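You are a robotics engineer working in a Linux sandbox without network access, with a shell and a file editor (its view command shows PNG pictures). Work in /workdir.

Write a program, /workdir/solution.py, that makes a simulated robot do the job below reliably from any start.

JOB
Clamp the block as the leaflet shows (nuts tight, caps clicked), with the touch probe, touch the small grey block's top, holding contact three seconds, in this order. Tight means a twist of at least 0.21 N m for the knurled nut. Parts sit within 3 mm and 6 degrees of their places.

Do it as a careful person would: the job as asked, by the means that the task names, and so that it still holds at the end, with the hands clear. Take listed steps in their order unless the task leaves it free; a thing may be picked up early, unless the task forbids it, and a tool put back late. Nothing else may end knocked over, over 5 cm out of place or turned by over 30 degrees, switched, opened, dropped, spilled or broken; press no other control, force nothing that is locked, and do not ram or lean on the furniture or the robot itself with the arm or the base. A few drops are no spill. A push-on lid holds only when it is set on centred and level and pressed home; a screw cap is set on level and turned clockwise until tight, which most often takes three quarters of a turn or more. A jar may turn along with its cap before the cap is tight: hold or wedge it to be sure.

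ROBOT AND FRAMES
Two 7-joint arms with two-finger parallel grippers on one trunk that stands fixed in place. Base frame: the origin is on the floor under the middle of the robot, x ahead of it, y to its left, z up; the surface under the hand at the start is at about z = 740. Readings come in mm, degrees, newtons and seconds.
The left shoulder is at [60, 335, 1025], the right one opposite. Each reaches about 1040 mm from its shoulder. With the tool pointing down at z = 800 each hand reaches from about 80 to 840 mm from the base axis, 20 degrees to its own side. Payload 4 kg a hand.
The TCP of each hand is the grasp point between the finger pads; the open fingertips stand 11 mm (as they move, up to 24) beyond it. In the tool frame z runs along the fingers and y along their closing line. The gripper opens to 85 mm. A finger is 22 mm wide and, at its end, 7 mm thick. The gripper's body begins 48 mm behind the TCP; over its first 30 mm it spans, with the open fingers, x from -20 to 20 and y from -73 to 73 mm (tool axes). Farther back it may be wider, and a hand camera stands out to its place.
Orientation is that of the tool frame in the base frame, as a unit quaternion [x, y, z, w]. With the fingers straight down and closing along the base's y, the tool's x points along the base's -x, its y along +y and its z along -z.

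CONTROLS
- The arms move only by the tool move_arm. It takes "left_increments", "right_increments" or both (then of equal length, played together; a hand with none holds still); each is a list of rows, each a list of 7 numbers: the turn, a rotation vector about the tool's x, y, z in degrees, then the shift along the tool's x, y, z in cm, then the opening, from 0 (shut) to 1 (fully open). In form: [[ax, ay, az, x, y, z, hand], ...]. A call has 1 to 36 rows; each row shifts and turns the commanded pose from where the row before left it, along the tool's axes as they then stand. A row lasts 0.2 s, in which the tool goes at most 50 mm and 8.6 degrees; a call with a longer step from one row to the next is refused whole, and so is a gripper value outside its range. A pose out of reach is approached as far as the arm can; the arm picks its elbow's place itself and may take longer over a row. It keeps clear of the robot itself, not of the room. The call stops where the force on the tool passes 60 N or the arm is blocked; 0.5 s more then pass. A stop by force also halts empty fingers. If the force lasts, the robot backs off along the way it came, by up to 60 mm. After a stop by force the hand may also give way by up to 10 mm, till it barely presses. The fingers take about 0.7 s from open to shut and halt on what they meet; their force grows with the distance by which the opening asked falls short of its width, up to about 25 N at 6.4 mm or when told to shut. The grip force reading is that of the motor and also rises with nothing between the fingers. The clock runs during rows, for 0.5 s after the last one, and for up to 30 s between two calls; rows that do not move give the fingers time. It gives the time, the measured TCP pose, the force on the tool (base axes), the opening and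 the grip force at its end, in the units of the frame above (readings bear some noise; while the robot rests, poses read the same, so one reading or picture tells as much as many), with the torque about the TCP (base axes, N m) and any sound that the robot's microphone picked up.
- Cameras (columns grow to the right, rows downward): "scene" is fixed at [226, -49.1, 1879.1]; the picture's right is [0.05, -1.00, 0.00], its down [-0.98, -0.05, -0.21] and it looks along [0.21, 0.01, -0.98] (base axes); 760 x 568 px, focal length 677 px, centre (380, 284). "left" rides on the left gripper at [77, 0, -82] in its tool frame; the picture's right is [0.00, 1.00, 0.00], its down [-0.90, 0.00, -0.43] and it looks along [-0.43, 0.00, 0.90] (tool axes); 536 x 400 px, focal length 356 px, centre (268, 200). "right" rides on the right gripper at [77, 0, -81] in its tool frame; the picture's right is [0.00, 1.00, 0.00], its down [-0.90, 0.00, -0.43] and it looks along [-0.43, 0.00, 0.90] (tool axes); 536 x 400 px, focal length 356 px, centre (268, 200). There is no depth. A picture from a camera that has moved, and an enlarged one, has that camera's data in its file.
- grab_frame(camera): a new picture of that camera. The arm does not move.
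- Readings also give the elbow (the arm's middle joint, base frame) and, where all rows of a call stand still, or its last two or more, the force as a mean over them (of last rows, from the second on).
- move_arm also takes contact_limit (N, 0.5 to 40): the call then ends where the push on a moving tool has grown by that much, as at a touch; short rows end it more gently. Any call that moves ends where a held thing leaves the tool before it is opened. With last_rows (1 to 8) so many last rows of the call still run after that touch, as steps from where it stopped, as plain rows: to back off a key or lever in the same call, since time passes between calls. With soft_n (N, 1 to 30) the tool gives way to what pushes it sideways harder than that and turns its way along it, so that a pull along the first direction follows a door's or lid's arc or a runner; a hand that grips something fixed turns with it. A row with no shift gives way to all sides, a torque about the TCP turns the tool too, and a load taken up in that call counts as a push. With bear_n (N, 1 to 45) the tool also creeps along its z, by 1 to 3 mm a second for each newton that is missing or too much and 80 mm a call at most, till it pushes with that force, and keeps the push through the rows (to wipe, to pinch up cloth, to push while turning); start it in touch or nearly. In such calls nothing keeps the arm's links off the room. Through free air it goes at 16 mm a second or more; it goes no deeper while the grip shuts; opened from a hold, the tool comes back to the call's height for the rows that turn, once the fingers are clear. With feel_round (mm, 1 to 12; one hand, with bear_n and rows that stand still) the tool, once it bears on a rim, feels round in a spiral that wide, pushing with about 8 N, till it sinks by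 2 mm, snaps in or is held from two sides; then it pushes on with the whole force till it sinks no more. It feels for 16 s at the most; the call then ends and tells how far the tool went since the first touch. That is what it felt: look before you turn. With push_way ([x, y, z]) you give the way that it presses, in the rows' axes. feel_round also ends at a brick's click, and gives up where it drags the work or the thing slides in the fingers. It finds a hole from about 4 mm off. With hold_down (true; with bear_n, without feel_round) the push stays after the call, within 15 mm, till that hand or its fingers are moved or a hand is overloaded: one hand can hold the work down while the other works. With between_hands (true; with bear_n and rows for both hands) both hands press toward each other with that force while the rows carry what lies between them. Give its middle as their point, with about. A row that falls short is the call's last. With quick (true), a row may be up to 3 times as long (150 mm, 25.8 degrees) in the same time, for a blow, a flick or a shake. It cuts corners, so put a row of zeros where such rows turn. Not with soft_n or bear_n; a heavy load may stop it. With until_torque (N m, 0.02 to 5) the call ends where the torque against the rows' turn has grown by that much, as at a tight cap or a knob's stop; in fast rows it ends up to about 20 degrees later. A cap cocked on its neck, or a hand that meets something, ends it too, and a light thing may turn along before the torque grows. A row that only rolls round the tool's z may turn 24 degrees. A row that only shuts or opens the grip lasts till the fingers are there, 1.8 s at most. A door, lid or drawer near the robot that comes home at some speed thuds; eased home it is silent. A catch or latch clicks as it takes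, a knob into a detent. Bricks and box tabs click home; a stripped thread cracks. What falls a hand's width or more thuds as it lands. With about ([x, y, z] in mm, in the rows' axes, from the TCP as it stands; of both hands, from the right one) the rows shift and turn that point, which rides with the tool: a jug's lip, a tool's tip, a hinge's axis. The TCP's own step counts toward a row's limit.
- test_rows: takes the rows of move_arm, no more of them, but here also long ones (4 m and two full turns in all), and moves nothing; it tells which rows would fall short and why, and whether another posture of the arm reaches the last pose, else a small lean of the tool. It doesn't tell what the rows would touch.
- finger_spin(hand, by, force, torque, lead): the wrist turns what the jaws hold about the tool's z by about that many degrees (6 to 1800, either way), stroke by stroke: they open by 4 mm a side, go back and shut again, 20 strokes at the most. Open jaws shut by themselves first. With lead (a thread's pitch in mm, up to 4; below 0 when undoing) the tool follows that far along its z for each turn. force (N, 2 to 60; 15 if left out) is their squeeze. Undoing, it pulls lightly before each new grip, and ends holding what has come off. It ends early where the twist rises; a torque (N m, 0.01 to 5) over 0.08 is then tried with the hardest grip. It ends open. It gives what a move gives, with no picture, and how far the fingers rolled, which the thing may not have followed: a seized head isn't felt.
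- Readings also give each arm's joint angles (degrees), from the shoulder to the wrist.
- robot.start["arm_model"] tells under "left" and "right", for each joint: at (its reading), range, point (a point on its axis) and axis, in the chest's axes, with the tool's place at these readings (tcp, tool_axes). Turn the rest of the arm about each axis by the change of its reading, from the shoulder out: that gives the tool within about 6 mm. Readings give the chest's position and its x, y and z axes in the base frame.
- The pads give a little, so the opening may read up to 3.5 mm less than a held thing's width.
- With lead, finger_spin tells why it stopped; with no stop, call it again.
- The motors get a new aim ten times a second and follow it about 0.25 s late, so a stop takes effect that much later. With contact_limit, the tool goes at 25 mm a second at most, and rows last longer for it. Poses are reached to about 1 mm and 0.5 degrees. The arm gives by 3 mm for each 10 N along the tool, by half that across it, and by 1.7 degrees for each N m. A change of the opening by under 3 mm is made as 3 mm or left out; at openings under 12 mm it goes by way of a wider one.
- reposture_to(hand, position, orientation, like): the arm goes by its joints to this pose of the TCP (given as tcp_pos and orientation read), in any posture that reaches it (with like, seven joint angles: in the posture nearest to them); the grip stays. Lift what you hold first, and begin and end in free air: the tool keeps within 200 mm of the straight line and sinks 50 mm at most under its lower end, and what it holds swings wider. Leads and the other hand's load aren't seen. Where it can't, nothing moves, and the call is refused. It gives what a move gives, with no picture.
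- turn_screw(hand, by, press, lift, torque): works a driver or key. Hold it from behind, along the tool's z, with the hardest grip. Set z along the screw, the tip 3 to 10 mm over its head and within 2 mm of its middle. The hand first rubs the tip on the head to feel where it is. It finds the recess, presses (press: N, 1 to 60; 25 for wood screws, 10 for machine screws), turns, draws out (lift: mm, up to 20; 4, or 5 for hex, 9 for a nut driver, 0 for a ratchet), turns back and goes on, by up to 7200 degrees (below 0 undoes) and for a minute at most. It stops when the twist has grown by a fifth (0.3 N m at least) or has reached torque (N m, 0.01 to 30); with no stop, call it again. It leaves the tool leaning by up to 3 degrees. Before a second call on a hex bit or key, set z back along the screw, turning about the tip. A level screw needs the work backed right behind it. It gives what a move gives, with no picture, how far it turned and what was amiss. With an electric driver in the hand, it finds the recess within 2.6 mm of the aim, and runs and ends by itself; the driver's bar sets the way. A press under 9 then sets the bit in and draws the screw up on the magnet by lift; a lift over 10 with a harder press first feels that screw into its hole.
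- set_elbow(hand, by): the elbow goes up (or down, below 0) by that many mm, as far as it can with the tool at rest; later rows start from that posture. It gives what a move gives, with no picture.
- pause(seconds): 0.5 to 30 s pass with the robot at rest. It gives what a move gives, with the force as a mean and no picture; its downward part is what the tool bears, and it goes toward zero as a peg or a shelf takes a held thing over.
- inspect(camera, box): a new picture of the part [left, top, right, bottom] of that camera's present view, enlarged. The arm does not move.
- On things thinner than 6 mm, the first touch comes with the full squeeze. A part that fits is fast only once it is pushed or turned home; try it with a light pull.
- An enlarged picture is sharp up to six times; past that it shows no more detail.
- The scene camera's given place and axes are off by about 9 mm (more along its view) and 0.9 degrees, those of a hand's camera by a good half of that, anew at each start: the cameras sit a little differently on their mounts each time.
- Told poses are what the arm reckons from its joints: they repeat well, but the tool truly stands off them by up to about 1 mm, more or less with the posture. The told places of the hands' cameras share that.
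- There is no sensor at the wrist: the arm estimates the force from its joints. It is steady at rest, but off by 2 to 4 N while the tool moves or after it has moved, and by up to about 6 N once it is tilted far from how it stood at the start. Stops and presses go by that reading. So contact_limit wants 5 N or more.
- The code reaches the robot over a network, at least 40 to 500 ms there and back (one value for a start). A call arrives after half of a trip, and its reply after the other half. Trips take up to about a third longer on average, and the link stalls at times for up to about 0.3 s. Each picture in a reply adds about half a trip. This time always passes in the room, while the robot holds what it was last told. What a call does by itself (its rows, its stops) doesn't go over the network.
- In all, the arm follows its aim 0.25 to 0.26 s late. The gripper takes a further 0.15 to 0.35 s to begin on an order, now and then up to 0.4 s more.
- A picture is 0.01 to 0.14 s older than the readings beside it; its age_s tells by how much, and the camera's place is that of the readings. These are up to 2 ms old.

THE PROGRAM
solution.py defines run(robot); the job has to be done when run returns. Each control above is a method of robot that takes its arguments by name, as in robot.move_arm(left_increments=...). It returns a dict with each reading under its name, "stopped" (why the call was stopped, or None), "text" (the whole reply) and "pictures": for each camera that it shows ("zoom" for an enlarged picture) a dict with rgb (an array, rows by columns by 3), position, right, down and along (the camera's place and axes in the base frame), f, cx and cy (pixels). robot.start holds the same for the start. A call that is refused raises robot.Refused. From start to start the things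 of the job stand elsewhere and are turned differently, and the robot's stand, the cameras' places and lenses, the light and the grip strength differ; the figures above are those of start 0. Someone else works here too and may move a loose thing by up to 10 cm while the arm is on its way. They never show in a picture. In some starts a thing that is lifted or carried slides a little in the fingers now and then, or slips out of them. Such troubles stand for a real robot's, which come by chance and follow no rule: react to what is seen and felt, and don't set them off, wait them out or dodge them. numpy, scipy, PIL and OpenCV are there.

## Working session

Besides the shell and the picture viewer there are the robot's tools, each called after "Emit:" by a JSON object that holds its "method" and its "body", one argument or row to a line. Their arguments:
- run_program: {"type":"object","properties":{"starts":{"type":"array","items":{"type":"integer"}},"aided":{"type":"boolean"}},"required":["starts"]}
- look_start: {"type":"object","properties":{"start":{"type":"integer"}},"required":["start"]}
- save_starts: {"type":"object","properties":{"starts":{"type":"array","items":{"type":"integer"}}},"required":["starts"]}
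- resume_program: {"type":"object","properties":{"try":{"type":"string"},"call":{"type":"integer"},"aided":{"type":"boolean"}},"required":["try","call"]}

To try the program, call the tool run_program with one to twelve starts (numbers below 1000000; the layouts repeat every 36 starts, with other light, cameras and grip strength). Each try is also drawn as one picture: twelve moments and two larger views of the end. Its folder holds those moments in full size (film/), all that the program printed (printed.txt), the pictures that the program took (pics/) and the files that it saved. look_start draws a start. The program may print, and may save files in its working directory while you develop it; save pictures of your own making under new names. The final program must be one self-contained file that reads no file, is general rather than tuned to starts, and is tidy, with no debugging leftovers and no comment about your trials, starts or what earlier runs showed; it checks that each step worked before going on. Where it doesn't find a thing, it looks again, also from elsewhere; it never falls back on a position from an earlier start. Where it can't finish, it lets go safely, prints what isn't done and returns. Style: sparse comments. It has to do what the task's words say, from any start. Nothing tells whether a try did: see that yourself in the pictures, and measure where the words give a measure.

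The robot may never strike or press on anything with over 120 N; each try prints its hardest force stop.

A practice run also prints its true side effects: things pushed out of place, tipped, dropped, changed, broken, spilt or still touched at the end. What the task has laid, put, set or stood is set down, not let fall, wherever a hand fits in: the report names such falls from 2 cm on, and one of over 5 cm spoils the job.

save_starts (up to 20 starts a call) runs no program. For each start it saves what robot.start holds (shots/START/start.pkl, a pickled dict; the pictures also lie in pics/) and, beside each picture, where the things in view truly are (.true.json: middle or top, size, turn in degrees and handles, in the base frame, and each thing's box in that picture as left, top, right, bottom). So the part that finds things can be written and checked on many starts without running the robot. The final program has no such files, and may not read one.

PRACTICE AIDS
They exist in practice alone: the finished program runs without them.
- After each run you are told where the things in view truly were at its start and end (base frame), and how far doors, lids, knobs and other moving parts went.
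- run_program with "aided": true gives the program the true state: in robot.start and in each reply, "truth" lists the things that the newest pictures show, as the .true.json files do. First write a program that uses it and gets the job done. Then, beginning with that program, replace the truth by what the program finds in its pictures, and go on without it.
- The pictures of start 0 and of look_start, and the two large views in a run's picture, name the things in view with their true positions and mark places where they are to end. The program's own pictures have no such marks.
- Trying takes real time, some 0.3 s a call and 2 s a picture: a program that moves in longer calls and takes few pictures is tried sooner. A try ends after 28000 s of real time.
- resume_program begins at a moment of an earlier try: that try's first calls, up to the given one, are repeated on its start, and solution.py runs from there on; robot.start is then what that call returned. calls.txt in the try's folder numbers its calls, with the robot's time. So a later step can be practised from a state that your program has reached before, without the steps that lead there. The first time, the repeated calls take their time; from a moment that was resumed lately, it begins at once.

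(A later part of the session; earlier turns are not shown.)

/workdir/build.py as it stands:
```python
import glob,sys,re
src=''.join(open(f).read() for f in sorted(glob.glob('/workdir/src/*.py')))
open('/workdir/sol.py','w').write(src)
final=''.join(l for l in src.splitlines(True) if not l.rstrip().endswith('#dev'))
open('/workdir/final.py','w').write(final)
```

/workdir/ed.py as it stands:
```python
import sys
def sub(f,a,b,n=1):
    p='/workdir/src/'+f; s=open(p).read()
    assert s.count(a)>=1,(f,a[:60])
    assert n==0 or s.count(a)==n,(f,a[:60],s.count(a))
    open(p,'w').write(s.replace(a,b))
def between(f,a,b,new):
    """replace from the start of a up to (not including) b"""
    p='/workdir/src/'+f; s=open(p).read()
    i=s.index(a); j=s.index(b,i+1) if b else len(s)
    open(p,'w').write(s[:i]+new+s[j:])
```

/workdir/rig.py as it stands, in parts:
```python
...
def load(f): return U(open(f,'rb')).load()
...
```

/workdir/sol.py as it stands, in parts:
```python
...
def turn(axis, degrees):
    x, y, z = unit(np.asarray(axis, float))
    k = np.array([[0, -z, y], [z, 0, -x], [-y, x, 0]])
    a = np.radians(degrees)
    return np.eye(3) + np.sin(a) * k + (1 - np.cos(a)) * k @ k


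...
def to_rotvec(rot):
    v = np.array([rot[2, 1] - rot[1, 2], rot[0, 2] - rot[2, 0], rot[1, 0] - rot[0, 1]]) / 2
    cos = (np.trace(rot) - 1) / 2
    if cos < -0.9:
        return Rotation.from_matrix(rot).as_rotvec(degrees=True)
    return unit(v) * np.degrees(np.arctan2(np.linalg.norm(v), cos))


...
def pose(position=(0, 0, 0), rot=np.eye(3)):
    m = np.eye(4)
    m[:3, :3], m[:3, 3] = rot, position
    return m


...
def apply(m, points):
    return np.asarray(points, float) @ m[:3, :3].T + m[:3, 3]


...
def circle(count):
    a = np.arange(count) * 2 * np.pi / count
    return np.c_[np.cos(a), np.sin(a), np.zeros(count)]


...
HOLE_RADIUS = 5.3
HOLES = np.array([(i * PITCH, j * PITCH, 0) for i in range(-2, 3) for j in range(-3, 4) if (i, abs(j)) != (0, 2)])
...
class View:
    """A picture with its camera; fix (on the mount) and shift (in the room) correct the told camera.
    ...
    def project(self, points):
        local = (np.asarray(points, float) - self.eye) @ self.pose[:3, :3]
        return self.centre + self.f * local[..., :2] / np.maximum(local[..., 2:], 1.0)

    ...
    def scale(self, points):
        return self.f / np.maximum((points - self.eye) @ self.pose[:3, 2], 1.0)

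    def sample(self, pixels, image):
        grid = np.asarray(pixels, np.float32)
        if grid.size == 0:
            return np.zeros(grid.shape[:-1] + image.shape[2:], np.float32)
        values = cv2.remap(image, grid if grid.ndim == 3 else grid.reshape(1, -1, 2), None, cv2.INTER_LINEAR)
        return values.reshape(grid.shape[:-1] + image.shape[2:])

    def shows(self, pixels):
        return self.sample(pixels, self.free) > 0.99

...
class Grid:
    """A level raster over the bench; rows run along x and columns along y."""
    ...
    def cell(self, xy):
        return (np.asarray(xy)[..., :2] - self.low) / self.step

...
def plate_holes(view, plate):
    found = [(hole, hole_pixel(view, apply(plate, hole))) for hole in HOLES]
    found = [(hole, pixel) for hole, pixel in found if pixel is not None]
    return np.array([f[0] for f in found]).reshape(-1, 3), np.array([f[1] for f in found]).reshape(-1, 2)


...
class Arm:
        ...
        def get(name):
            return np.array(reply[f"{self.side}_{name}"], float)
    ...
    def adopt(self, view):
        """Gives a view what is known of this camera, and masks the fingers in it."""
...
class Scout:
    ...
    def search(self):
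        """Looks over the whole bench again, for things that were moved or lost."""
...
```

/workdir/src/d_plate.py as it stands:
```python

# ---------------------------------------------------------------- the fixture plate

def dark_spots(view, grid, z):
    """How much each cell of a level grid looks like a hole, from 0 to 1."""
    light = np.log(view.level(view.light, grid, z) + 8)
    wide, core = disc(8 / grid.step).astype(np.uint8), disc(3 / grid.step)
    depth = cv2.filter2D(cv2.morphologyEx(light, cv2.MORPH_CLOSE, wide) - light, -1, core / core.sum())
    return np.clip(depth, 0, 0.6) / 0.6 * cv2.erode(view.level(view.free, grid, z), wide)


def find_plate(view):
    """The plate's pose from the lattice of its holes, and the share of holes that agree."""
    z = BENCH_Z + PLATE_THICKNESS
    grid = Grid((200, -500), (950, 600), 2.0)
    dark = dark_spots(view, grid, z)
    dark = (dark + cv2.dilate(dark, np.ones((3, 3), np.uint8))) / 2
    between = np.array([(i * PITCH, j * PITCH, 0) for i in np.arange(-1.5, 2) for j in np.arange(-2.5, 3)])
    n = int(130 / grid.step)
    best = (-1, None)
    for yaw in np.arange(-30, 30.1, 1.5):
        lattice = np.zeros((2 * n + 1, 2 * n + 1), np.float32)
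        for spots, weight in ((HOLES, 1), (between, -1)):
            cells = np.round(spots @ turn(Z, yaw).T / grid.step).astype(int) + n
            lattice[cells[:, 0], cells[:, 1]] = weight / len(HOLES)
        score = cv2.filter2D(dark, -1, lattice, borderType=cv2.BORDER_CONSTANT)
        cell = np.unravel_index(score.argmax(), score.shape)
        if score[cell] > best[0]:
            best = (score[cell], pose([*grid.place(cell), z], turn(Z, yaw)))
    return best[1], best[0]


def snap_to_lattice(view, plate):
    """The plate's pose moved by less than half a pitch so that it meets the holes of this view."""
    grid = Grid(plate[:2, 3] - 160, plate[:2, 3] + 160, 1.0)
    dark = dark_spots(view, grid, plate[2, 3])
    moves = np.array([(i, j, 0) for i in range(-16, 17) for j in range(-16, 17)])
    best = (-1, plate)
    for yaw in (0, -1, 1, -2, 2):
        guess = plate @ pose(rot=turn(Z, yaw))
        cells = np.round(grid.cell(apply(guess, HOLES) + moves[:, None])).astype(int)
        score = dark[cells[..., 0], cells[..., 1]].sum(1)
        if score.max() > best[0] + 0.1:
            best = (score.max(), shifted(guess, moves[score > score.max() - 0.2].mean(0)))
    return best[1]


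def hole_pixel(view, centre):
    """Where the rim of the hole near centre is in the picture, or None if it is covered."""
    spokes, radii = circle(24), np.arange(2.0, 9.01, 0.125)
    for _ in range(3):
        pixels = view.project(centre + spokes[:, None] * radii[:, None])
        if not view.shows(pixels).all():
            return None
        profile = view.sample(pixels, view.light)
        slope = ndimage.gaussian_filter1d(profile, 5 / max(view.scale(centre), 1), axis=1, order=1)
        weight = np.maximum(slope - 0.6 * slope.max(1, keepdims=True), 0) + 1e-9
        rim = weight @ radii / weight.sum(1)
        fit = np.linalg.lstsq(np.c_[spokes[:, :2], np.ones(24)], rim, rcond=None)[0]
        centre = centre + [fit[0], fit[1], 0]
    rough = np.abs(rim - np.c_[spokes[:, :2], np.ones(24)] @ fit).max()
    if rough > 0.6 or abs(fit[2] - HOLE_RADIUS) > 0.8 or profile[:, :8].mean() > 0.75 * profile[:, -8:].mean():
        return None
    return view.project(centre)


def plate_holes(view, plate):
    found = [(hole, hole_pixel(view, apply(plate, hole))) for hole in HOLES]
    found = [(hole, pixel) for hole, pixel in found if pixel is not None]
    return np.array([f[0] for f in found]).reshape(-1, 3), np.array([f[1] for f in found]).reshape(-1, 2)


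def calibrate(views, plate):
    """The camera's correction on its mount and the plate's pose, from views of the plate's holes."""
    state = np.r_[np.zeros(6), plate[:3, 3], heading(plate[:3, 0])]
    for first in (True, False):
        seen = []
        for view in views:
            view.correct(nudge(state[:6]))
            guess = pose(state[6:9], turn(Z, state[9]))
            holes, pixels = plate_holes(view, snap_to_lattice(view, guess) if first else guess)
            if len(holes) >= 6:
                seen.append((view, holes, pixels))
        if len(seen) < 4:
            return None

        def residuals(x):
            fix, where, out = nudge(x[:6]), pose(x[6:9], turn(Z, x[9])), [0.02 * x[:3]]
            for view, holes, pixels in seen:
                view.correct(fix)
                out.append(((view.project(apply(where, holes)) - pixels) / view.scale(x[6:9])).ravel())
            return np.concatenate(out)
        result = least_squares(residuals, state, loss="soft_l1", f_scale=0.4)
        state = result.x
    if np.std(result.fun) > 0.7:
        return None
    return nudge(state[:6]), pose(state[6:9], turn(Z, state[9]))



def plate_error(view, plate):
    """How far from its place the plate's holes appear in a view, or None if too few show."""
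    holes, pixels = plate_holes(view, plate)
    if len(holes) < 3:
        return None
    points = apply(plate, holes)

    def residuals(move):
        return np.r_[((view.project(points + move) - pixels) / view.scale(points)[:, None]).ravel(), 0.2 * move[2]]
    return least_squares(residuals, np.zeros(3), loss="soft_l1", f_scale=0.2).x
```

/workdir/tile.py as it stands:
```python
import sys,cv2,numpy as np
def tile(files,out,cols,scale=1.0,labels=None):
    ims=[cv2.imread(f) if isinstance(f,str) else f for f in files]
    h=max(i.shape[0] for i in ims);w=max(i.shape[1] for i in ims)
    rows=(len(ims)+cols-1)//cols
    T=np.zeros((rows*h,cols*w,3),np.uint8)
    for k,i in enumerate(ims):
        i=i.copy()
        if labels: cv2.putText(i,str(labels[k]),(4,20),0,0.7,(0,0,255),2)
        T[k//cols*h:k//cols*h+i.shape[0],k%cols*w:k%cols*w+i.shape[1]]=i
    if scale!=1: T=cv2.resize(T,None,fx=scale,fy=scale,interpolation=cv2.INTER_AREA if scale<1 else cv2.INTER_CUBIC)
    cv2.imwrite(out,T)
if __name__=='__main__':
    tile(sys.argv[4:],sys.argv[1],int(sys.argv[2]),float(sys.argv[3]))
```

View /workdir/v/a.png

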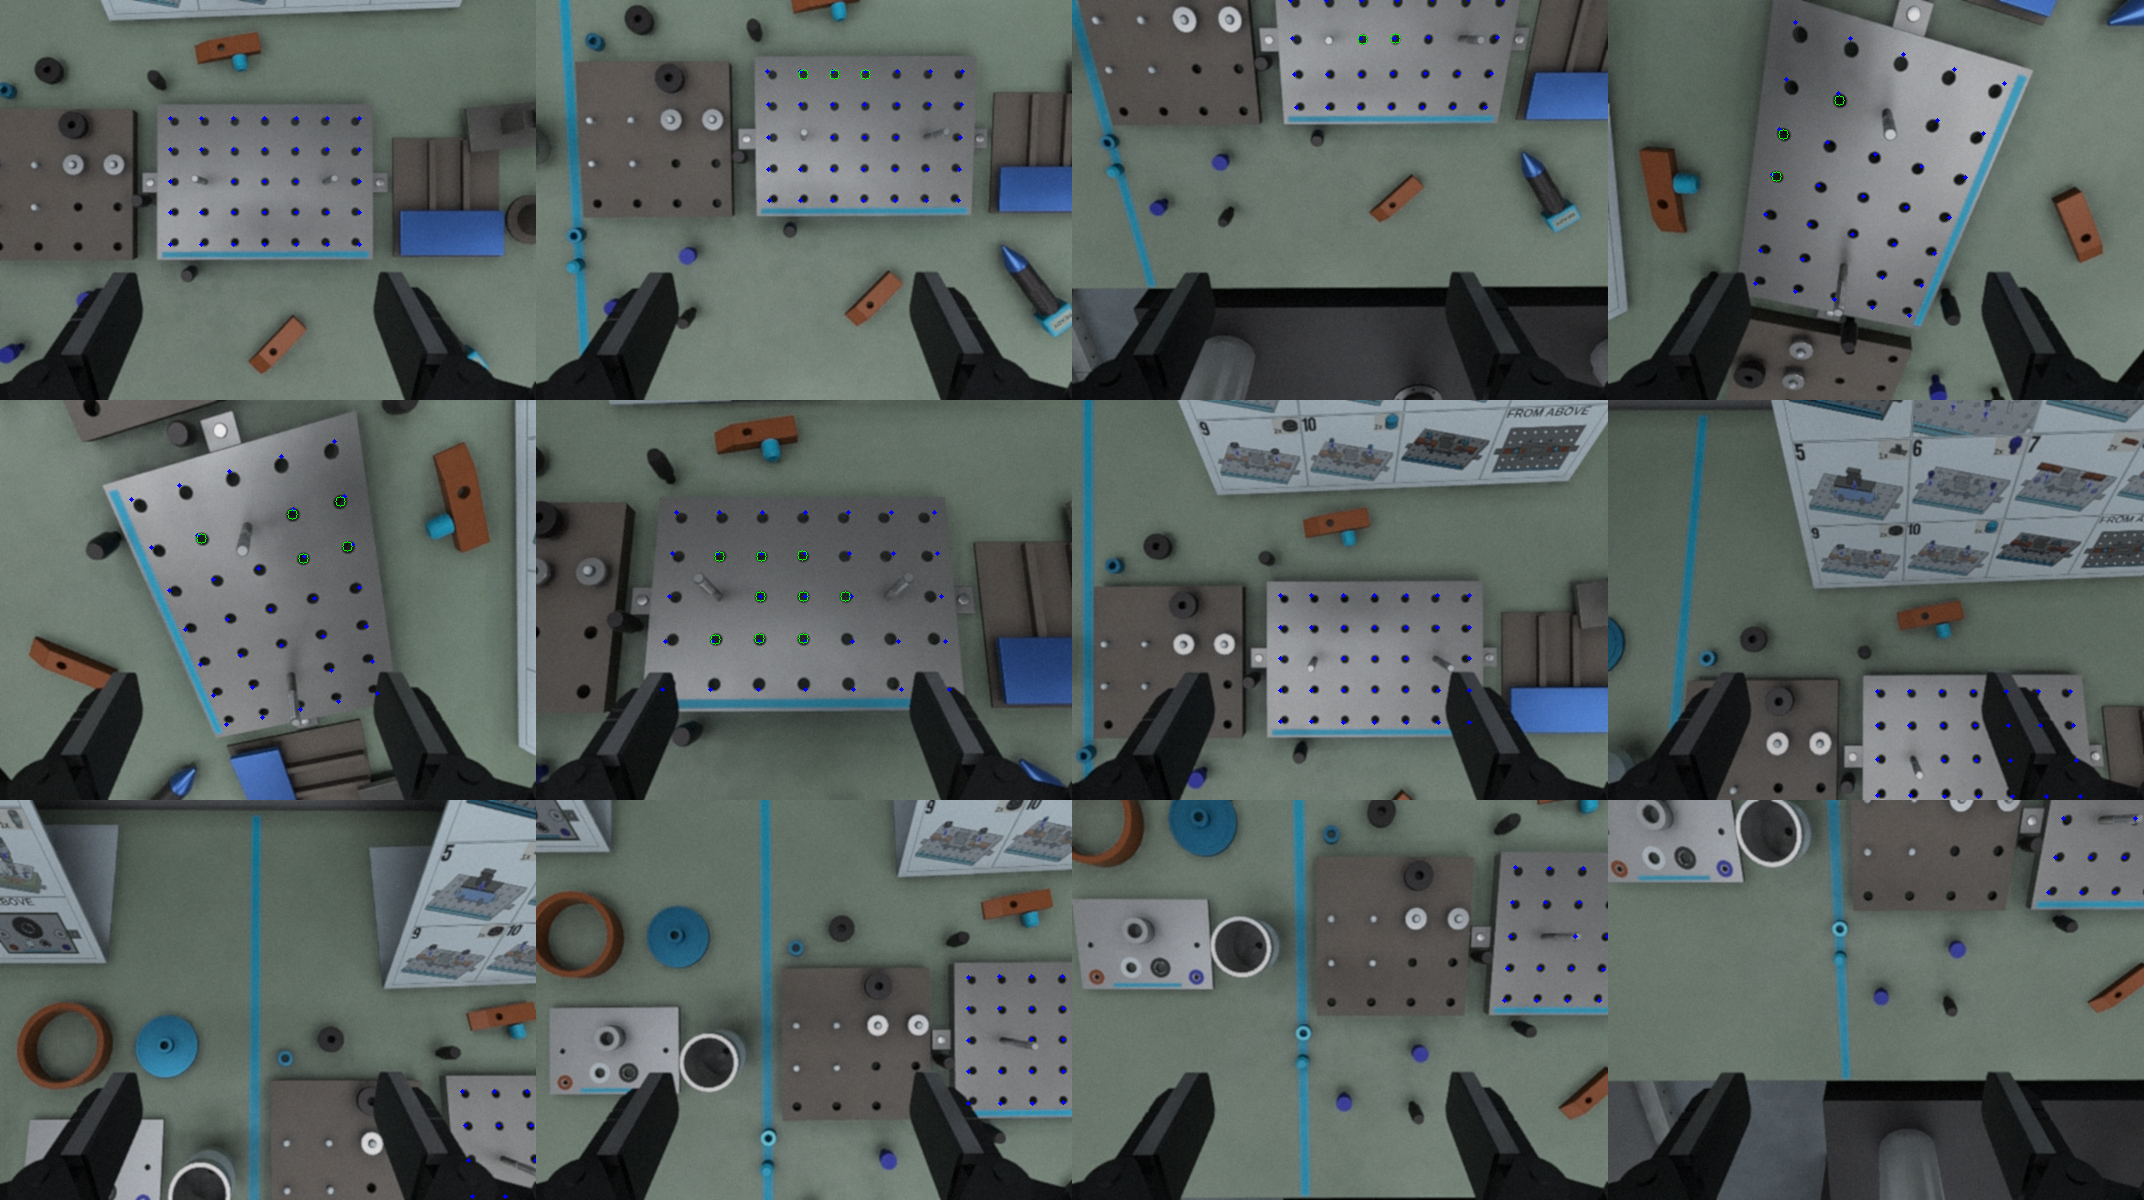

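```bash
cd /workdir; cat > t47.py <<'E'
import rig,glob,re,sys,json
from rig import *
from PIL import Image
job,_=load('runs/021_start20/c%s.pkl'%sorted(int(re.findall(r'c(\d+)\.pkl',f)[0]) for f in glob.glob('runs/021_start20/c[0-9]*.pkl'))[-2])
for a in job.arms: print(a.fix[:3,3],to_rotvec(a.fix[:3,:3]),a.mount[:3,3],a.bias,a.shift)
d='runs/021_start20'
fs=[f for f in sorted(glob.glob(d+'/pics/*_left.json')) if 0<int(f.split('/')[-1][:3])<=104]
V=lambda f:View(dict(json.load(open(f)),rgb=np.array(Image.open(f[:-4]+'png').convert('RGB'))))
def hp(view, centre):
    spokes, radii = circle(24), np.arange(2.0, 9.01, 0.125)
    for _ in range(3):
        pixels = view.project(centre + spokes[:, None] * radii[:, None])
        if not view.shows(pixels).all(): return None
        profile = view.sample(pixels, view.light)
        slope = ndimage.gaussian_filter1d(profile, 5 / max(view.scale(centre), 1), axis=1, order=1)
        weight = np.maximum(slope - 0.6 * slope.max(1, keepdims=True), 0) + 1e-9
        rim = weight @ radii / weight.sum(1)
        fit = np.linalg.lstsq(np.c_[spokes[:, :2], np.ones(24)], rim, rcond=None)[0]
        centre = centre + [fit[0], fit[1], 0]
    rough = np.abs(rim - np.c_[spokes[:, :2], np.ones(24)] @ fit).max()
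    return rough, fit[2], profile[:, :8].mean()/profile[:, -8:].mean()
for f in fs[:12]:
    v=V(f); job.arms[0].adopt(v)
    r=np.array([x for x in (hp(v,apply(job.bench.plate,h)) for h in HOLES) if x] or [[0,0,0]])
    print(len(r),round(v.scale(job.bench.plate[:3,3]),2),np.percentile(r,[20,50,80],axis=0).T.round(2).tolist(),len(plate_holes(v,job.bench.plate)[0]))
E
python3 t47.py; grep -h 'plate error' runs/021_start20/log.txt | awk '{$1="";$2="";print}' | tr '\n' ' '
```

```text
[  2.54  -4.07 -17.98] [0.01 0.32 0.17] [ 74.36   0.12 -76.53] [ 1.11 -0.5   0.  ] [ 0.    0.   -0.24]
[ -7.31   1.35 -18.12] [-0.55 -0.03 -0.12] [ 74.41   0.06 -76.1 ] [ 0.24 -0.07  0.  ] [ 0.77 -1.02  0.11]
  plate error [ 0.55 -0.4 -0.01]   plate error [ 0.1 -0.23 -0.06]   plate error [ 0.43 -0.24 -0.1 ]   plate error [ 0.25 -0.19 -0.25]   plate error [0.27 0.09 0.18]   plate error [ 0.39 -0.12 -0.38]   plate error [-0.09 -0.13 0.18]   plate error [-0.3 -0.1 0.13]   plate error [ 0.1 -0.33 -0.11]   plate error [-0.07 -0.26 -0.12]   plate error [-0.15 0.15 -0.37]   plate error [ 0.03 -0.41 -0.06]   plate error [0.29 0.04 0.13]   plate error [ 0.16 -0.18 -0.23]   plate error [ 0.18 -0.14 0.1 ]   plate error [ 0.25 -0.15 -0.18]   plate error [0.41 0.17 0.03]   plate error [ 0.35 -0.09 -0.04]   plate error [-0.17 0.41 -0.01] Traceback (most recent call last):
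  File "/workdir/t47.py", line 23, in <module>
    v=V(f); job.arms[0].adopt(v)
            ~~~~~~~~~~~~~~~~~^^^
  File "/workdir/sol.py", line 1142, in adopt
    strike([view], [Thing(fingers(round(view.gap, 1)), shifted(view.told @ inverse(self.mount), self.shift))], 3)
                                        ^^^^^^^^
AttributeError: 'View' object has no attribute 'gap'
```

```bash
cd /workdir; sed -i 's/v=V(f); job.arms\[0\].adopt(v)/v=V(f); v.gap=85; job.arms[0].adopt(v)/' t47.py; python3 t47.py
```

```text
[  2.54  -4.07 -17.98] [0.01 0.32 0.17] [ 74.36   0.12 -76.53] [ 1.11 -0.5   0.  ] [ 0.    0.   -0.24]
[ -7.31   1.35 -18.12] [-0.55 -0.03 -0.12] [ 74.41   0.06 -76.1 ] [ 0.24 -0.07  0.  ] [ 0.77 -1.02  0.11]
33 0.86 [[0.13, 0.15, 0.2], [4.46, 4.57, 4.65], [0.2, 0.28, 0.32]] 21
33 0.87 [[0.13, 0.17, 0.19], [4.53, 4.63, 4.69], [0.23, 0.31, 0.34]] 29
19 0.94 [[0.12, 0.13, 0.18], [4.45, 4.52, 4.61], [0.17, 0.19, 0.22]] 11
32 1.23 [[0.09, 0.12, 0.16], [4.58, 4.66, 4.79], [0.11, 0.13, 0.17]] 29
32 1.22 [[0.1, 0.14, 0.18], [4.59, 4.72, 4.79], [0.16, 0.19, 0.22]] 29
31 1.21 [[0.09, 0.13, 0.22], [4.81, 4.84, 4.87], [0.27, 0.33, 0.36]] 31
29 0.86 [[0.12, 0.15, 0.16], [4.38, 4.44, 4.49], [0.14, 0.17, 0.2]] 4
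10 0.91 [[0.12, 0.13, 0.16], [4.49, 4.5, 4.51], [0.16, 0.17, 0.19]] 5
4 0.9 [[0.15, 0.15, 0.18], [4.43, 4.45, 4.47], [0.15, 0.16, 0.17]] 0
18 0.86 [[0.13, 0.15, 0.19], [4.41, 4.45, 4.5], [0.15, 0.18, 0.21]] 4
15 0.89 [[0.13, 0.15, 0.19], [4.41, 4.51, 4.6], [0.17, 0.21, 0.24]] 7
7 0.98 [[0.15, 0.17, 0.19], [4.54, 4.56, 4.63], [0.19, 0.19, 0.2]] 7
```

```bash
cd /workdir; python3 - <<'E'
from ed import *
sub('d_plate.py','''# ---------------------------------------------------------------- the fixture plate

''','''# ---------------------------------------------------------------- the fixture plate

LATTICE_SCALES = (1.0, 0.96, 1.04, 0.92, 1.08)


''')
sub('d_plate.py','''    for yaw in np.arange(-30, 30.1, 1.5):
''','''    for yaw, scale in itertools.product(np.arange(-21, 21.1, 1.5), LATTICE_SCALES):
''')
sub('d_plate.py','''    n = int(130 / grid.step)
''','''    n = int(140 / grid.step)
''')
sub('d_plate.py','np.round(spots @ turn(Z, yaw).T / grid.step)','np.round(scale * spots @ turn(Z, yaw).T / grid.step)')
between('d_plate.py','def snap_to_lattice','def hole_pixel','''def snap_to_lattice(view, plate):
    """Where the plate's holes are for a camera that is not yet corrected: less than half a pitch from their places."""
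    grid = Grid(plate[:2, 3] - 170, plate[:2, 3] + 170, 1.0)
    dark = dark_spots(view, grid, plate[2, 3])
    moves = np.array([(i, j, 0) for i in range(-16, 17) for j in range(-16, 17)])
    best = (-1, None)
    for scale, yaw in itertools.product(LATTICE_SCALES, (0, -1, 1, -2, 2)):
        places = apply(plate @ pose(rot=turn(Z, yaw)), scale * HOLES)
        cells = np.round(grid.cell(places + moves[:, None])).astype(int)
        score = dark[cells[..., 0], cells[..., 1]].sum(1)
        if score.max() > best[0] + 0.1:
            best = (score.max(), places + moves[score > score.max() - 0.2].mean(0))
    return best[1]


''')
sub('d_plate.py','abs(fit[2] - HOLE_RADIUS) > 0.8 or','not 0.7 < fit[2] / HOLE_RADIUS < 1.15 or')
sub('d_plate.py','''def plate_holes(view, plate):
    found = [(hole, hole_pixel(view, apply(plate, hole))) for hole in HOLES]
''','''def plate_holes(view, places):
    found = [(hole, hole_pixel(view, place)) for hole, place in zip(HOLES, places)]
''')
sub('d_plate.py','snap_to_lattice(view, guess) if first else guess)','snap_to_lattice(view, guess) if first else apply(guess, HOLES))')
sub('d_plate.py','holes, pixels = plate_holes(view, plate)','holes, pixels = plate_holes(view, apply(plate, HOLES))')
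sub('d_plate.py','''state[9]))



def plate_error''','''state[9]))


def plate_error''')
E
sed -n '/^def snap_to/,/^def hole_pixel/p' src/d_plate.py | head -30; python3 build.py; python3 - <<'E'
import json,glob
ys=[]
for s in range(36):
    for f in glob.glob(f'/workdir/shots/{s}/**/*.true.json',recursive=True):
        d=json.load(open(f)); th=d if isinstance(d,list) else d.get('things',d)
        ys+=[(t['name'],t.get('yaw')) for t in th if 'fixture' in t['name'] or 'plate' in t['name'] and 'copper' not in t['name']]
print(set(ys))
E
grep -h ' plate \[' runs/0[12]*/log.txt | awk -F']' '{print $2}' | awk '{printf "%.1f ",$1}'
cat > t48.py <<'E'
import rig,glob,re,sys,json,time
from rig import *
from PIL import Image
rng=np.random.default_rng(0)
for d in sys.argv[1:]:
    d='runs/'+d
    l=[l for l in open(d+'/log.txt') if ' plate [' in l][0]; n=int(l.split()[0]); p=[float(x) for x in re.findall(r'\[([^\]]*)\]',l)[0].split()]
    if 'start20' in d: n=26
    fs=[f for f in sorted(glob.glob(d+f'/pics/*_left.json')) if 0<int(f.split('/')[-1][:3])<=min(n,36)]
    base=None
    for off in ((0,0,0),(6,-6,15),(-6,6,-15),(-8,-8,28),(8,8,-28)):
        vs=[]
        for f in fs:
            j=json.load(open(f)); j['position']=np.array(j['position'])+np.c_[j['right'],j['down'],j['along']]@off
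            vs.append(View(dict(j,rgb=np.array(Image.open(f[:-4]+'png').convert('RGB')))))
        t=time.time(); plate,share=find_plate(vs[0]); t1=time.time()-t
        fit=calibrate(vs[1:],plate)
        print(d[5:],off,round(float(share),2),plate[:2,3]-p[:2],fit and (fit[0][:3,3].round(1),(fit[0][:3,3]+off).round(1),(fit[1][:3,3]-p).round(1)),'%.1f %.1f'%(t1,time.time()-t),flush=True)
E
python3 t48.py 021_start20 021_start100 020_start75 021_start89
```

```text
def snap_to_lattice(view, plate):
    """Where the plate's holes are for a camera that is not yet corrected: less than half a pitch from their places."""
    grid = Grid(plate[:2, 3] - 170, plate[:2, 3] + 170, 1.0)
    dark = dark_spots(view, grid, plate[2, 3])
    moves = np.array([(i, j, 0) for i in range(-16, 17) for j in range(-16, 17)])
    best = (-1, None)
    for scale, yaw in itertools.product(LATTICE_SCALES, (0, -1, 1, -2, 2)):
        places = apply(plate @ pose(rot=turn(Z, yaw)), scale * HOLES)
        cells = np.round(grid.cell(places + moves[:, None])).astype(int)
        score = dark[cells[..., 0], cells[..., 1]].sum(1)
        if score.max() > best[0] + 0.1:
            best = (score.max(), places + moves[score > score.max() - 0.2].mean(0))
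    return best[1]


def hole_pixel(view, centre):
set()
0.0 0.0 -0.0 0.1 0.1 -0.0 -0.0 0.0 -0.0 -0.2 0.1 -0.0 0.1 0.0 -0.1 -0.0 -0.0 0.0 0.1 0.0 0.0 0.0 -0.1 0.0 0.0 0.1 -0.0 -0.0 0.1 0.1 0.0 -0.0 0.0 0.0 0.1 0.0 0.0 -0.0 -0.0 -0.0 0.1 0.0 0.0 0.0 0.2 0.1 -0.0 -0.0 0.0 0.0 -0.0 0.0 0.0 0.0 021_start20 (0, 0, 0) 0.98 [-6.02  4.55] (array([  2.7,  -3.3, -18.2]), array([  2.7,  -3.3, -18.2]), array([ 0. , -0.1,  0.5])) 5.0 5.9
021_start20 (6, -6, 15) 0.98 [-0.02  0.55] (array([ -3.3,   2.7, -33.2]), array([  2.7,  -3.3, -18.2]), array([ 0. , -0.1,  0.5])) 5.0 5.9
021_start20 (-6, 6, -15) 0.98 [-10.02  12.55] (array([ 8.9, -9.5, -3.4]), array([  2.9,  -3.5, -18.4]), array([-0.1, -0.2,  0.7])) 5.1 6.0
021_start20 (-8, -8, 28) 0.98 [ 1.98 12.55] (array([ 10.7,   4.7, -46.2]), array([  2.7,  -3.3, -18.2]), array([ 0. , -0.1,  0.5])) 5.0 6.0
021_start20 (8, 8, -28) 0.98 [-12.02  -1.45] (array([ -5.3, -11.3,   9.8]), array([  2.7,  -3.3, -18.2]), array([ 0. , -0.1,  0.5])) 5.1 5.9
021_start100 (0, 0, 0) 0.97 [-5.3  -6.03] (array([-0.5, -2.9,  1.2]), array([-0.5, -2.9,  1.2]), array([ 0. , -0. ,  2.2])) 5.1 6.3
021_start100 (6, -6, 15) 0.96 [-3.3  -8.03] (array([ -6.5,   3.1, -13.8]), array([-0.5, -2.9,  1.2]), array([ 0. , -0. ,  2.2])) 5.5 7.1
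021_start100 (-6, 6, -15) 0.96 [-7.3  -2.03] (array([ 5.5, -8.9, 16.2]), array([-0.5, -2.9,  1.2]), array([ 0. , -0. ,  2.2])) 4.9 6.1
021_start100 (-8, -8, 28) 0.94 [-5.3   9.97] (array([  7.5,   5.1, -26.8]), array([-0.5, -2.9,  1.2]), array([ 0. , -0. ,  2.2])) 5.1 6.5
021_start100 (8, 8, -28) 0.97 [ -5.3  -20.03] (array([ -8.5, -10.9,  29.2]), array([-0.5, -2.9,  1.2]), array([ 0. , -0. ,  2.2])) 5.9 7.8
020_start75 (0, 0, 0) 0.99 [5.3  0.57] (array([-1.1, -0.5, 14.6]), array([-1.1, -0.5, 14.6]), array([ 0.,  0., -2.])) 6.1 7.5
020_start75 (6, -6, 15) 0.99 [ 5.3  -5.43] (array([-7.1,  5.5, -0.4]), array([-1.1, -0.5, 14.6]), array([ 0.,  0., -2.])) 6.0 7.3
020_start75 (-6, 6, -15) 0.99 [3.3  6.57] (array([ 4.9, -6.5, 29.6]), array([-1.1, -0.5, 14.6]), array([ 0.,  0., -2.])) 5.2 7.3
020_start75 (-8, -8, 28) 0.99 [1.3  6.57] (array([  6.9,   7.5, -13.4]), array([-1.1, -0.5, 14.6]), array([ 0.,  0., -2.])) 5.8 7.1
020_start75 (8, 8, -28) 0.99 [ 7.3  -9.43] (array([-9.2, -8.6, 42.6]), array([-1.2, -0.6, 14.6]), array([-0. ,  0. , -2.1])) 5.3 6.8
021_start89 (0, 0, 0) 0.93 [-3.07  6.87] (array([ 0.7, -7.1,  1.7]), array([ 0.7, -7.1,  1.7]), array([0., 0., 0.])) 6.2 7.6
021_start89 (6, -6, 15) 0.93 [-1.07  4.87] (array([ -5.3,  -1.1, -13.3]), array([ 0.7, -7.1,  1.7]), array([0., 0., 0.])) 5.5 6.8
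021_start89 (-6, 6, -15) 0.93 [-5.07  6.87] (array([  6.7, -13.1,  16.7]), array([ 0.7, -7.1,  1.7]), array([0., 0., 0.])) 5.1 6.4
021_start89 (-8, -8, 28) 0.93 [-3.07 18.87] (array([  8.7,   0.9, -26.3]), array([ 0.7, -7.1,  1.7]), array([ 0. , -0. ,  0.1])) 5.1 6.4
021_start89 (8, 8, -28) 0.94 [-3.07 -7.13] (array([ -7.3, -15.1,  29.7]), array([ 0.7, -7.1,  1.7]), array([0., 0., 0.])) 5.5 7.0
```

```bash
cd /workdir; sed -i 's/np.arange(-21, 21.1, 1.5)/np.arange(-15, 15.1, 1.5)/' src/d_plate.py; f(){ ./lg $1 200 | awk -v a=$2 -v b=$3 '$1>=a && $1<=b' | cut -c1-250; echo; }; f 021_start20 468 512; f 021_start100 372 398; f 021_start89 345 368; f 021_start99 290 312; f 021_start105 65 90
```

```text
468 852 feed None [-0.23 0.18 26.01] [1.8 -0.9 -2.6] 
469 855 feed STOP8 touch[0.37 0.18 7.51] [-0.6 0.1 0.7] 
470 919 spin [0.47 0.18 4.71] 44.6 [-0.6 -0.5 -0.1] [-0.04 -0.15 -0.04] None ['chest position: [-0.1, -0.2, 1024.6]', 'chest axes: [[1.0, 0.0, 0.0], [0.0, 1.0, 0.0], [0.0, 0.0, 1.0]]', 'fingers rolled
472 980 spin [0.87 0.68 -0.29] 44.6 [-0.3 0.4 -1.7] [-0.22 0. 0.04] None ['chest position: [-0.1, -0.2, 1024.6]', 'chest axes: [[1.0, 0.0, 0.0], [0.0, 1.0, 0.0], [0.0, 0.0, 1.0]]', 'fingers rolled: 72
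474 1037 spin [0.27 0.38 1.61] 44.6 [-1.6 0.3 -1.6] [-0.15 -0.26 -0.03] it turns too hard, or the strokes slip, at about 0.30 N m ['chest axes: [[1.0, 0.0, 0.0], [0.0, 1.0, 0.0], [0.0, 0.0, 1.0]]', 'f
476 1110 spin [0.67 0.08 2.81] 43.9 [-0.7 1. -1.2] [-0.28 -0.19 0.07] None ['chest position: [-0.1, -0.2, 1024.6]', 'chest axes: [[1.0, 0.0, 0.0], [0.0, 1.0, 0.0], [0.0, 0.0, 1.0]]', 'fingers rolled: 
478 1185 spin [0.57 0.38 2.31] 45.2 [-0.6 -0.2 -1.3] [-0.14 -0.03 0.1 ] None ['chest position: [-0.1, -0.2, 1024.6]', 'chest axes: [[1.0, 0.0, 0.0], [0.0, 1.0, 0.0], [0.0, 0.0, 1.0]]', 'fingers rolled
480 1253 spin [-0.23 0.68 1.71] 45.2 [-0.2 -1.2 -0.8] [0.04 0.04 0.15] None ['chest position: [-0.1, -0.2, 1024.6]', 'chest axes: [[1.0, 0.0, 0.0], [0.0, 1.0, 0.0], [0.0, 0.0, 1.0]]', 'fingers rolled:
486 1259 confirm <nut [545.9, 149.2, 792.7] t0 h165 m0.65> [-0.14 -0.23 -1.1 ] False [n052]
492 1274 examine [546.03 149.45 793.8 ] <nut [546.0, 149.6, 793.9] t0 h120 m0.64> [36, 36, 35] [n053]
492 1274 MISHAP knurled nut: not home 
494 1280 sight <nut [547.0, 149.6, 793.9] t0 h107 m0.64> [1.02 -0.02 -0. ] [n054]
496 1284 down None [-0.38 -0.39 0.08] [-1.3 0.9 -0.5] 
497 1286 shut 29.7 30.4 [-0.28 -0.49 0.38] [-2. 0.4 -0.2] 
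499 1288 feed None [0. 0. 0.06] [-2.1 0.6 1.5] 
500 1353 spin [-0.9 0.3 0.96] 44.9 [0.4 0. -2.1] [-0.1 0.07 0.07] the twist at the wrist rose to the torque asked for ['chest axes: [[1.0, 0.0, 0.0], [0.0, 1.0, 0.0], [0.0, 0.0, 1.0]]', 'fingers rolle
505 1358 confirm <nut [546.1, 149.6, 792.9] t0 h107 m0.66> [0.07 0.13 -0.93] True [n055]
505 1358 == checkpoint 505 
509 1365 strap <clamp [545.2, 2.2, 775.9] t0 h90 m1.00> 0.6631352341698108 <clamp [546.0, 2.4, 775.9] t0 h89 m0.54> [n056]
509 1365 hop 10.0 left grip 0 c0.0 <nut [609.5, 295.8, 766.1] t0 h65 m0.69> (c0.0 yaw0 tilt0 open42 rise0.0) -> <nut [546.0, 9.4, 793.8] t0 h0 m1.00> (c0.0 yaw-30 tilt0 open42 rise0.0) 
511 1369 sight <nut [609.5, 296.1, 766.1] t0 h17 m0.61> [0.07 0.26 0. ] [n057]

372 754 sight <clamp [449.6, -135.4, 746.0] t0 h8 m0.74> [0.29 -0.83 -0. ] [n047]
374 758 down None [0.23 -0.42 -0.42] [-0.8 0.2 -0.3] 
375 760 shut 0.0 22 [0.23 -0.52 -0.12] [-0.7 0.4 -0.4] 
383 772 examine [449.27 -134.53 745.96] <clamp [494.7, -169.8, 746.0] t0 h18 m0.72> [37, 36, 36] [n048]
390 815 examine [494.71 -169.81 745.96] <clamp [493.6, -169.7, 746.0] t0 h19 m0.82> [36, 36, 36] [n049]
390 815 MISHAP strap clamp: the fingers did not close on it 
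390 815 hop 11.8 right grip 0 c0.0 <clamp [493.6, -169.7, 746.0] t0 h19 m0.82> (c0.0 yaw19 tilt0 open33 rise0.0) -> <clamp [645.1, 57.0, 775.9] t0 h-89 m1.00> (c1.8 yaw-89 tilt0 open33 rise0.0) 
392 819 sight <clamp [493.5, -169.7, 746.0] t0 h19 m0.76> [-0.03 -0.07 -0. ] [n050]
394 823 down None [0.53 0.46 0.3 ] [0.3 0.2 0.1] 
395 825 shut 22.1 22 [0.63 0.36 0.5 ] [0.1 0.3 -0.1] 

345 561 sight <clamp [422.5, -84.1, 746.0] t0 h20 m0.75> [-0.03 0.36 -0. ] [n044]
347 564 down None [0.16 0. 0.19] [0.1 -0.6 1.4] 
348 565 shut 0.0 22 [0.26 0.1 0.39] [-0.1 -1.6 1.4] 
356 575 examine [422.51 -84.43 745.96] <clamp [406.6, -148.5, 746.0] t0 h39 m0.82> [37, 37, 36] [n045]
362 608 examine [406.58 -148.53 745.96] <clamp [406.3, -148.5, 746.0] t0 h39 m0.87> [36, 37, 37] [n046]
362 608 MISHAP strap clamp: the fingers did not close on it 
362 608 hop 14.1 right grip 0 c0.0 <clamp [406.3, -148.5, 746.0] t0 h39 m0.87> (c0.5 yaw39 tilt0 open33 rise0.0) -> <clamp [645.1, 58.1, 775.9] t0 h-90 m1.00> (c1.5 yaw-90 tilt0 open33 rise0.0) 
365 616 sight <clamp [406.6, -148.3, 746.0] t0 h39 m0.75> [0.25 0.17 -0. ] [n047]
367 619 down None [0.54 0.42 0.72] [0.7 0.3 -1.2] 
368 621 shut 22.1 22 [0.54 0.52 0.82] [1.3 -0.6 -0.9] 

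291 467 confirm <block [595.1, 30.0, 794.8] t0 h90 m0.41> [-0.25 -0.52 -0.25] True [n036]
291 467 == checkpoint 291 
292 468 hop 13.0 left grip 0 c0.9 <post [747.9, 313.6, 753.4] t0 h-136 m0.82> (c0.0 yaw0 tilt0 open30 rise0.0) -> <post [595.4, 135.5, 756.4] t0 h0 m1.00> (c0.1 yaw-59 tilt0 open30 rise0.0) 
295 476 sight <post [748.3, 313.5, 753.3] t0 h-23 m0.73> [0.38 -0.14 -0. ] [n037]
297 479 down None [-0.78 0.22 0.57] [0.5 0.6 0.2] 
298 481 shut 0.0 19 [0.12 0.42 0.67] [0. -0.2 -0.2] 
306 492 examine [747.94 313.65 753.35] <post [739.6, 316.9, 753.4] t0 h-123 m-0.53> [35, 36, 35] [n038]
306 492 MISHAP heel post: the fingers did not close on it 

69 143 examine [584.13 -237.96 755. ] <plate [584.0, -237.3, 755.0] t0 h90 m0.89> [37, 37, 37] [n003]
69 143 == checkpoint 69 
69 143 hop 11.2 right grip 0 c0.8 <cap [623.7, 17.5, 766.1] t0 h-33 m0.62> (c0.2 yaw29 tilt0 open27 rise0.0) -> <cap [399.1, -19.8, 748.0] t0 h0 m1.00> (c0.3 yaw45 tilt0 open27 rise0.0) 
71 151 sight <cap [624.0, 17.3, 766.1] t0 h11 m0.62> [0.37 -0.29 -0. ] [n004]
73 155 down None [0.51 -0.17 0.15] [0.4 0.8 1.2] 
74 156 shut 0.0 16 [0.41 -0.07 0.15] [0.3 0.8 1.1] 
82 169 examine [623.67 17.54 766.06] <cap [620.5, 12.8, 766.0] t180 h-9 m-0.45> [37, 36, 37] [n005]
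82 169 MISHAP spatter cap: the fingers did not close on it 
```

```bash
cd /workdir; grep ' spin ' runs/021_start20/log.txt | sed 's/.chest[^]]*\]*., //g' | cut -c1-330; echo; for d in runs/019_* runs/020_* runs/021_*; do echo -n "${d:5} "; grep ' spin ' $d/log.txt | python3 -c "
import sys,re
o=[]
for l in sys.stdin:
    r=re.search(r'rolled: (\d+)',l); s='T' if 'torque asked' in l else ('H'+re.search(r'about ([\d.]+) N',l)[1] if 'too hard' in l else '-' if ' None ' in l else '?')
    o.append((r[1] if r else '')+s+('|' if s=='T' else ''))
print(*o)"; done
```

```text
470 919/921/65 spin [0.47 0.18 4.71] 44.6 [-0.6 -0.5 -0.1] [-0.04 -0.15 -0.04] None [[0.0, 1.0, 0.0], [0.0, 0.0, 1.0]]', 'fingers rolled: 930.0', 'strokes: 6'] 
472 980/978/66 spin [ 0.87  0.68 -0.29] 44.6 [-0.3  0.4 -1.7] [-0.22  0.    0.04] None [[0.0, 1.0, 0.0], [0.0, 0.0, 1.0]]', 'fingers rolled: 720.0', 'strokes: 5'] 
474 1037/1042/66 spin [0.27 0.38 1.61] 44.6 [-1.6  0.3 -1.6] [-0.15 -0.26 -0.03] it turns too hard, or the strokes slip, at about 0.30 N m [[0.0, 1.0, 0.0], [0.0, 0.0, 1.0]]', 'fingers rolled: 500.0', 'strokes: 5', 'stopped: it turns too hard, or the strokes slip, at about 0.30 N m'] 
476 1110/1130/66 spin [0.67 0.08 2.81] 43.9 [-0.7  1.  -1.2] [-0.28 -0.19  0.07] None [[0.0, 1.0, 0.0], [0.0, 0.0, 1.0]]', 'fingers rolled: 730.0', 'strokes: 5'] 
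478 1185/1227/66 spin [0.57 0.38 2.31] 45.2 [-0.6 -0.2 -1.3] [-0.14 -0.03  0.1 ] None [[0.0, 1.0, 0.0], [0.0, 0.0, 1.0]]', 'fingers rolled: 720.0', 'strokes: 5'] 
480 1253/1311/66 spin [-0.23  0.68  1.71] 45.2 [-0.2 -1.2 -0.8] [0.04 0.04 0.15] None [[0.0, 1.0, 0.0], [0.0, 0.0, 1.0]]', 'fingers rolled: 720.0', 'strokes: 5'] 
500 1353/1425/68 spin [-0.9   0.3   0.96] 44.9 [ 0.4  0.  -2.1] [-0.1   0.07  0.07] the twist at the wrist rose to the torque asked for [[0.0, 1.0, 0.0], [0.0, 0.0, 1.0]]', 'fingers rolled: 587.0', 'strokes: 7', 'stopped: the twist at the wrist rose to the torque asked for'] 
525 1456/1526/70 spin [-0.56  0.56 -0.01] 43.9 [-1.3 -2.6 -1.9] [0.31 0.01 0.05] None [[0.0, 1.0, 0.0], [0.0, 0.0, 1.0]]', 'fingers rolled: 910.0', 'strokes: 6'] 
527 1517/1587/70 spin [-0.26 -0.04  0.79] 44.6 [-0.2 -0.1 -0.8] [-0.15  0.16  0.11] None [[0.0, 1.0, 0.0], [0.0, 0.0, 1.0]]', 'fingers rolled: 720.0', 'strokes: 5'] 
529 1580/1665/70 spin [-1.06  0.66 -0.51] 44.6 [-1.3 -1.5 -1.3] [ 0.16 -0.16  0.11] None [[0.0, 1.0, 0.0], [0.0, 0.0, 1.0]]', 'fingers rolled: 720.0', 'strokes: 5'] 
531 1641/1741/70 spin [-0.16  0.36  2.99] 44.6 [ 1.3 -0.2 -1.4] [-0.12  0.25  0.14] the twist at the wrist rose to the torque asked for [[0.0, 1.0, 0.0], [0.0, 0.0, 1.0]]', 'fingers rolled: 435.0', 'strokes: 5', 'stopped: the twist at the wrist rose to the torque asked for'] 

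019_start76 920- 720- 566T| 910- 720- 558T|
019_start78 930- 720- 500H0.32 1T| 910- 900- 373T|
019_start81 900- 720- 561T| 910- 900- 380T|
019_start84 910- 720- 560T| 920- 720- 531T|
019_start87 930- 890- 330T| 910- 720- 579T|
019_start91 900- 720- 578T| 920- 890- 367T|
019_start93 910- 730- 569T| 900- 720- 578T|
019_start94 920- 720- 569T| 900- 900- 389T|
019_start95 910- 720- 500T| 890- 720- 578T|
019_start97 930- 720- 500H0.33 1T| 910- 720- 587T|
020_start100 
020_start101 920- 720- 552T| 910- 900- 373T|
020_start102 910- 900- 373T| 910- 900- 398T|
020_start106 900- 720- 540H0.30 2T| 890- 730- 554T|
020_start107 900- 720- 579T| 910- 890- 380T|
020_start72 910- 720- 554T| 920- 900- 374T|
020_start73 920- 720- 500H0.24 41T| 890- 900- 391T|
020_start75 900- 730- 579T| 880- 730- 586T|
020_start77 900- 720- 558T| 910- 720- 565T|
020_start98 930- 720- 499H0.33 2T| 910- 720- 500H0.30 1T|
021_start100 890- 720- 578T| 900- 910- 398T|
021_start105 890- 900- 400T| 900- 720- 644- 427T|
021_start136 900- 710- 579T| 890- 720- 579T|
021_start20 930- 720- 500H0.30 730- 720- 720- 587T| 910- 720- 720- 435T|
021_start82 900- 720- 578T| 890- 720- 656T|
021_start88 920- 720- 553T| 910- 720- 587T|
021_start89 890- 720- 583T| 900- 710- 578T|
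021_start92 930- 720- 527T| 910- 720- 511T|
021_start96 890- 720- 579T| 900- 730- 553T|
021_start99 900- 720- 578T| 910- 900- 388T|
```

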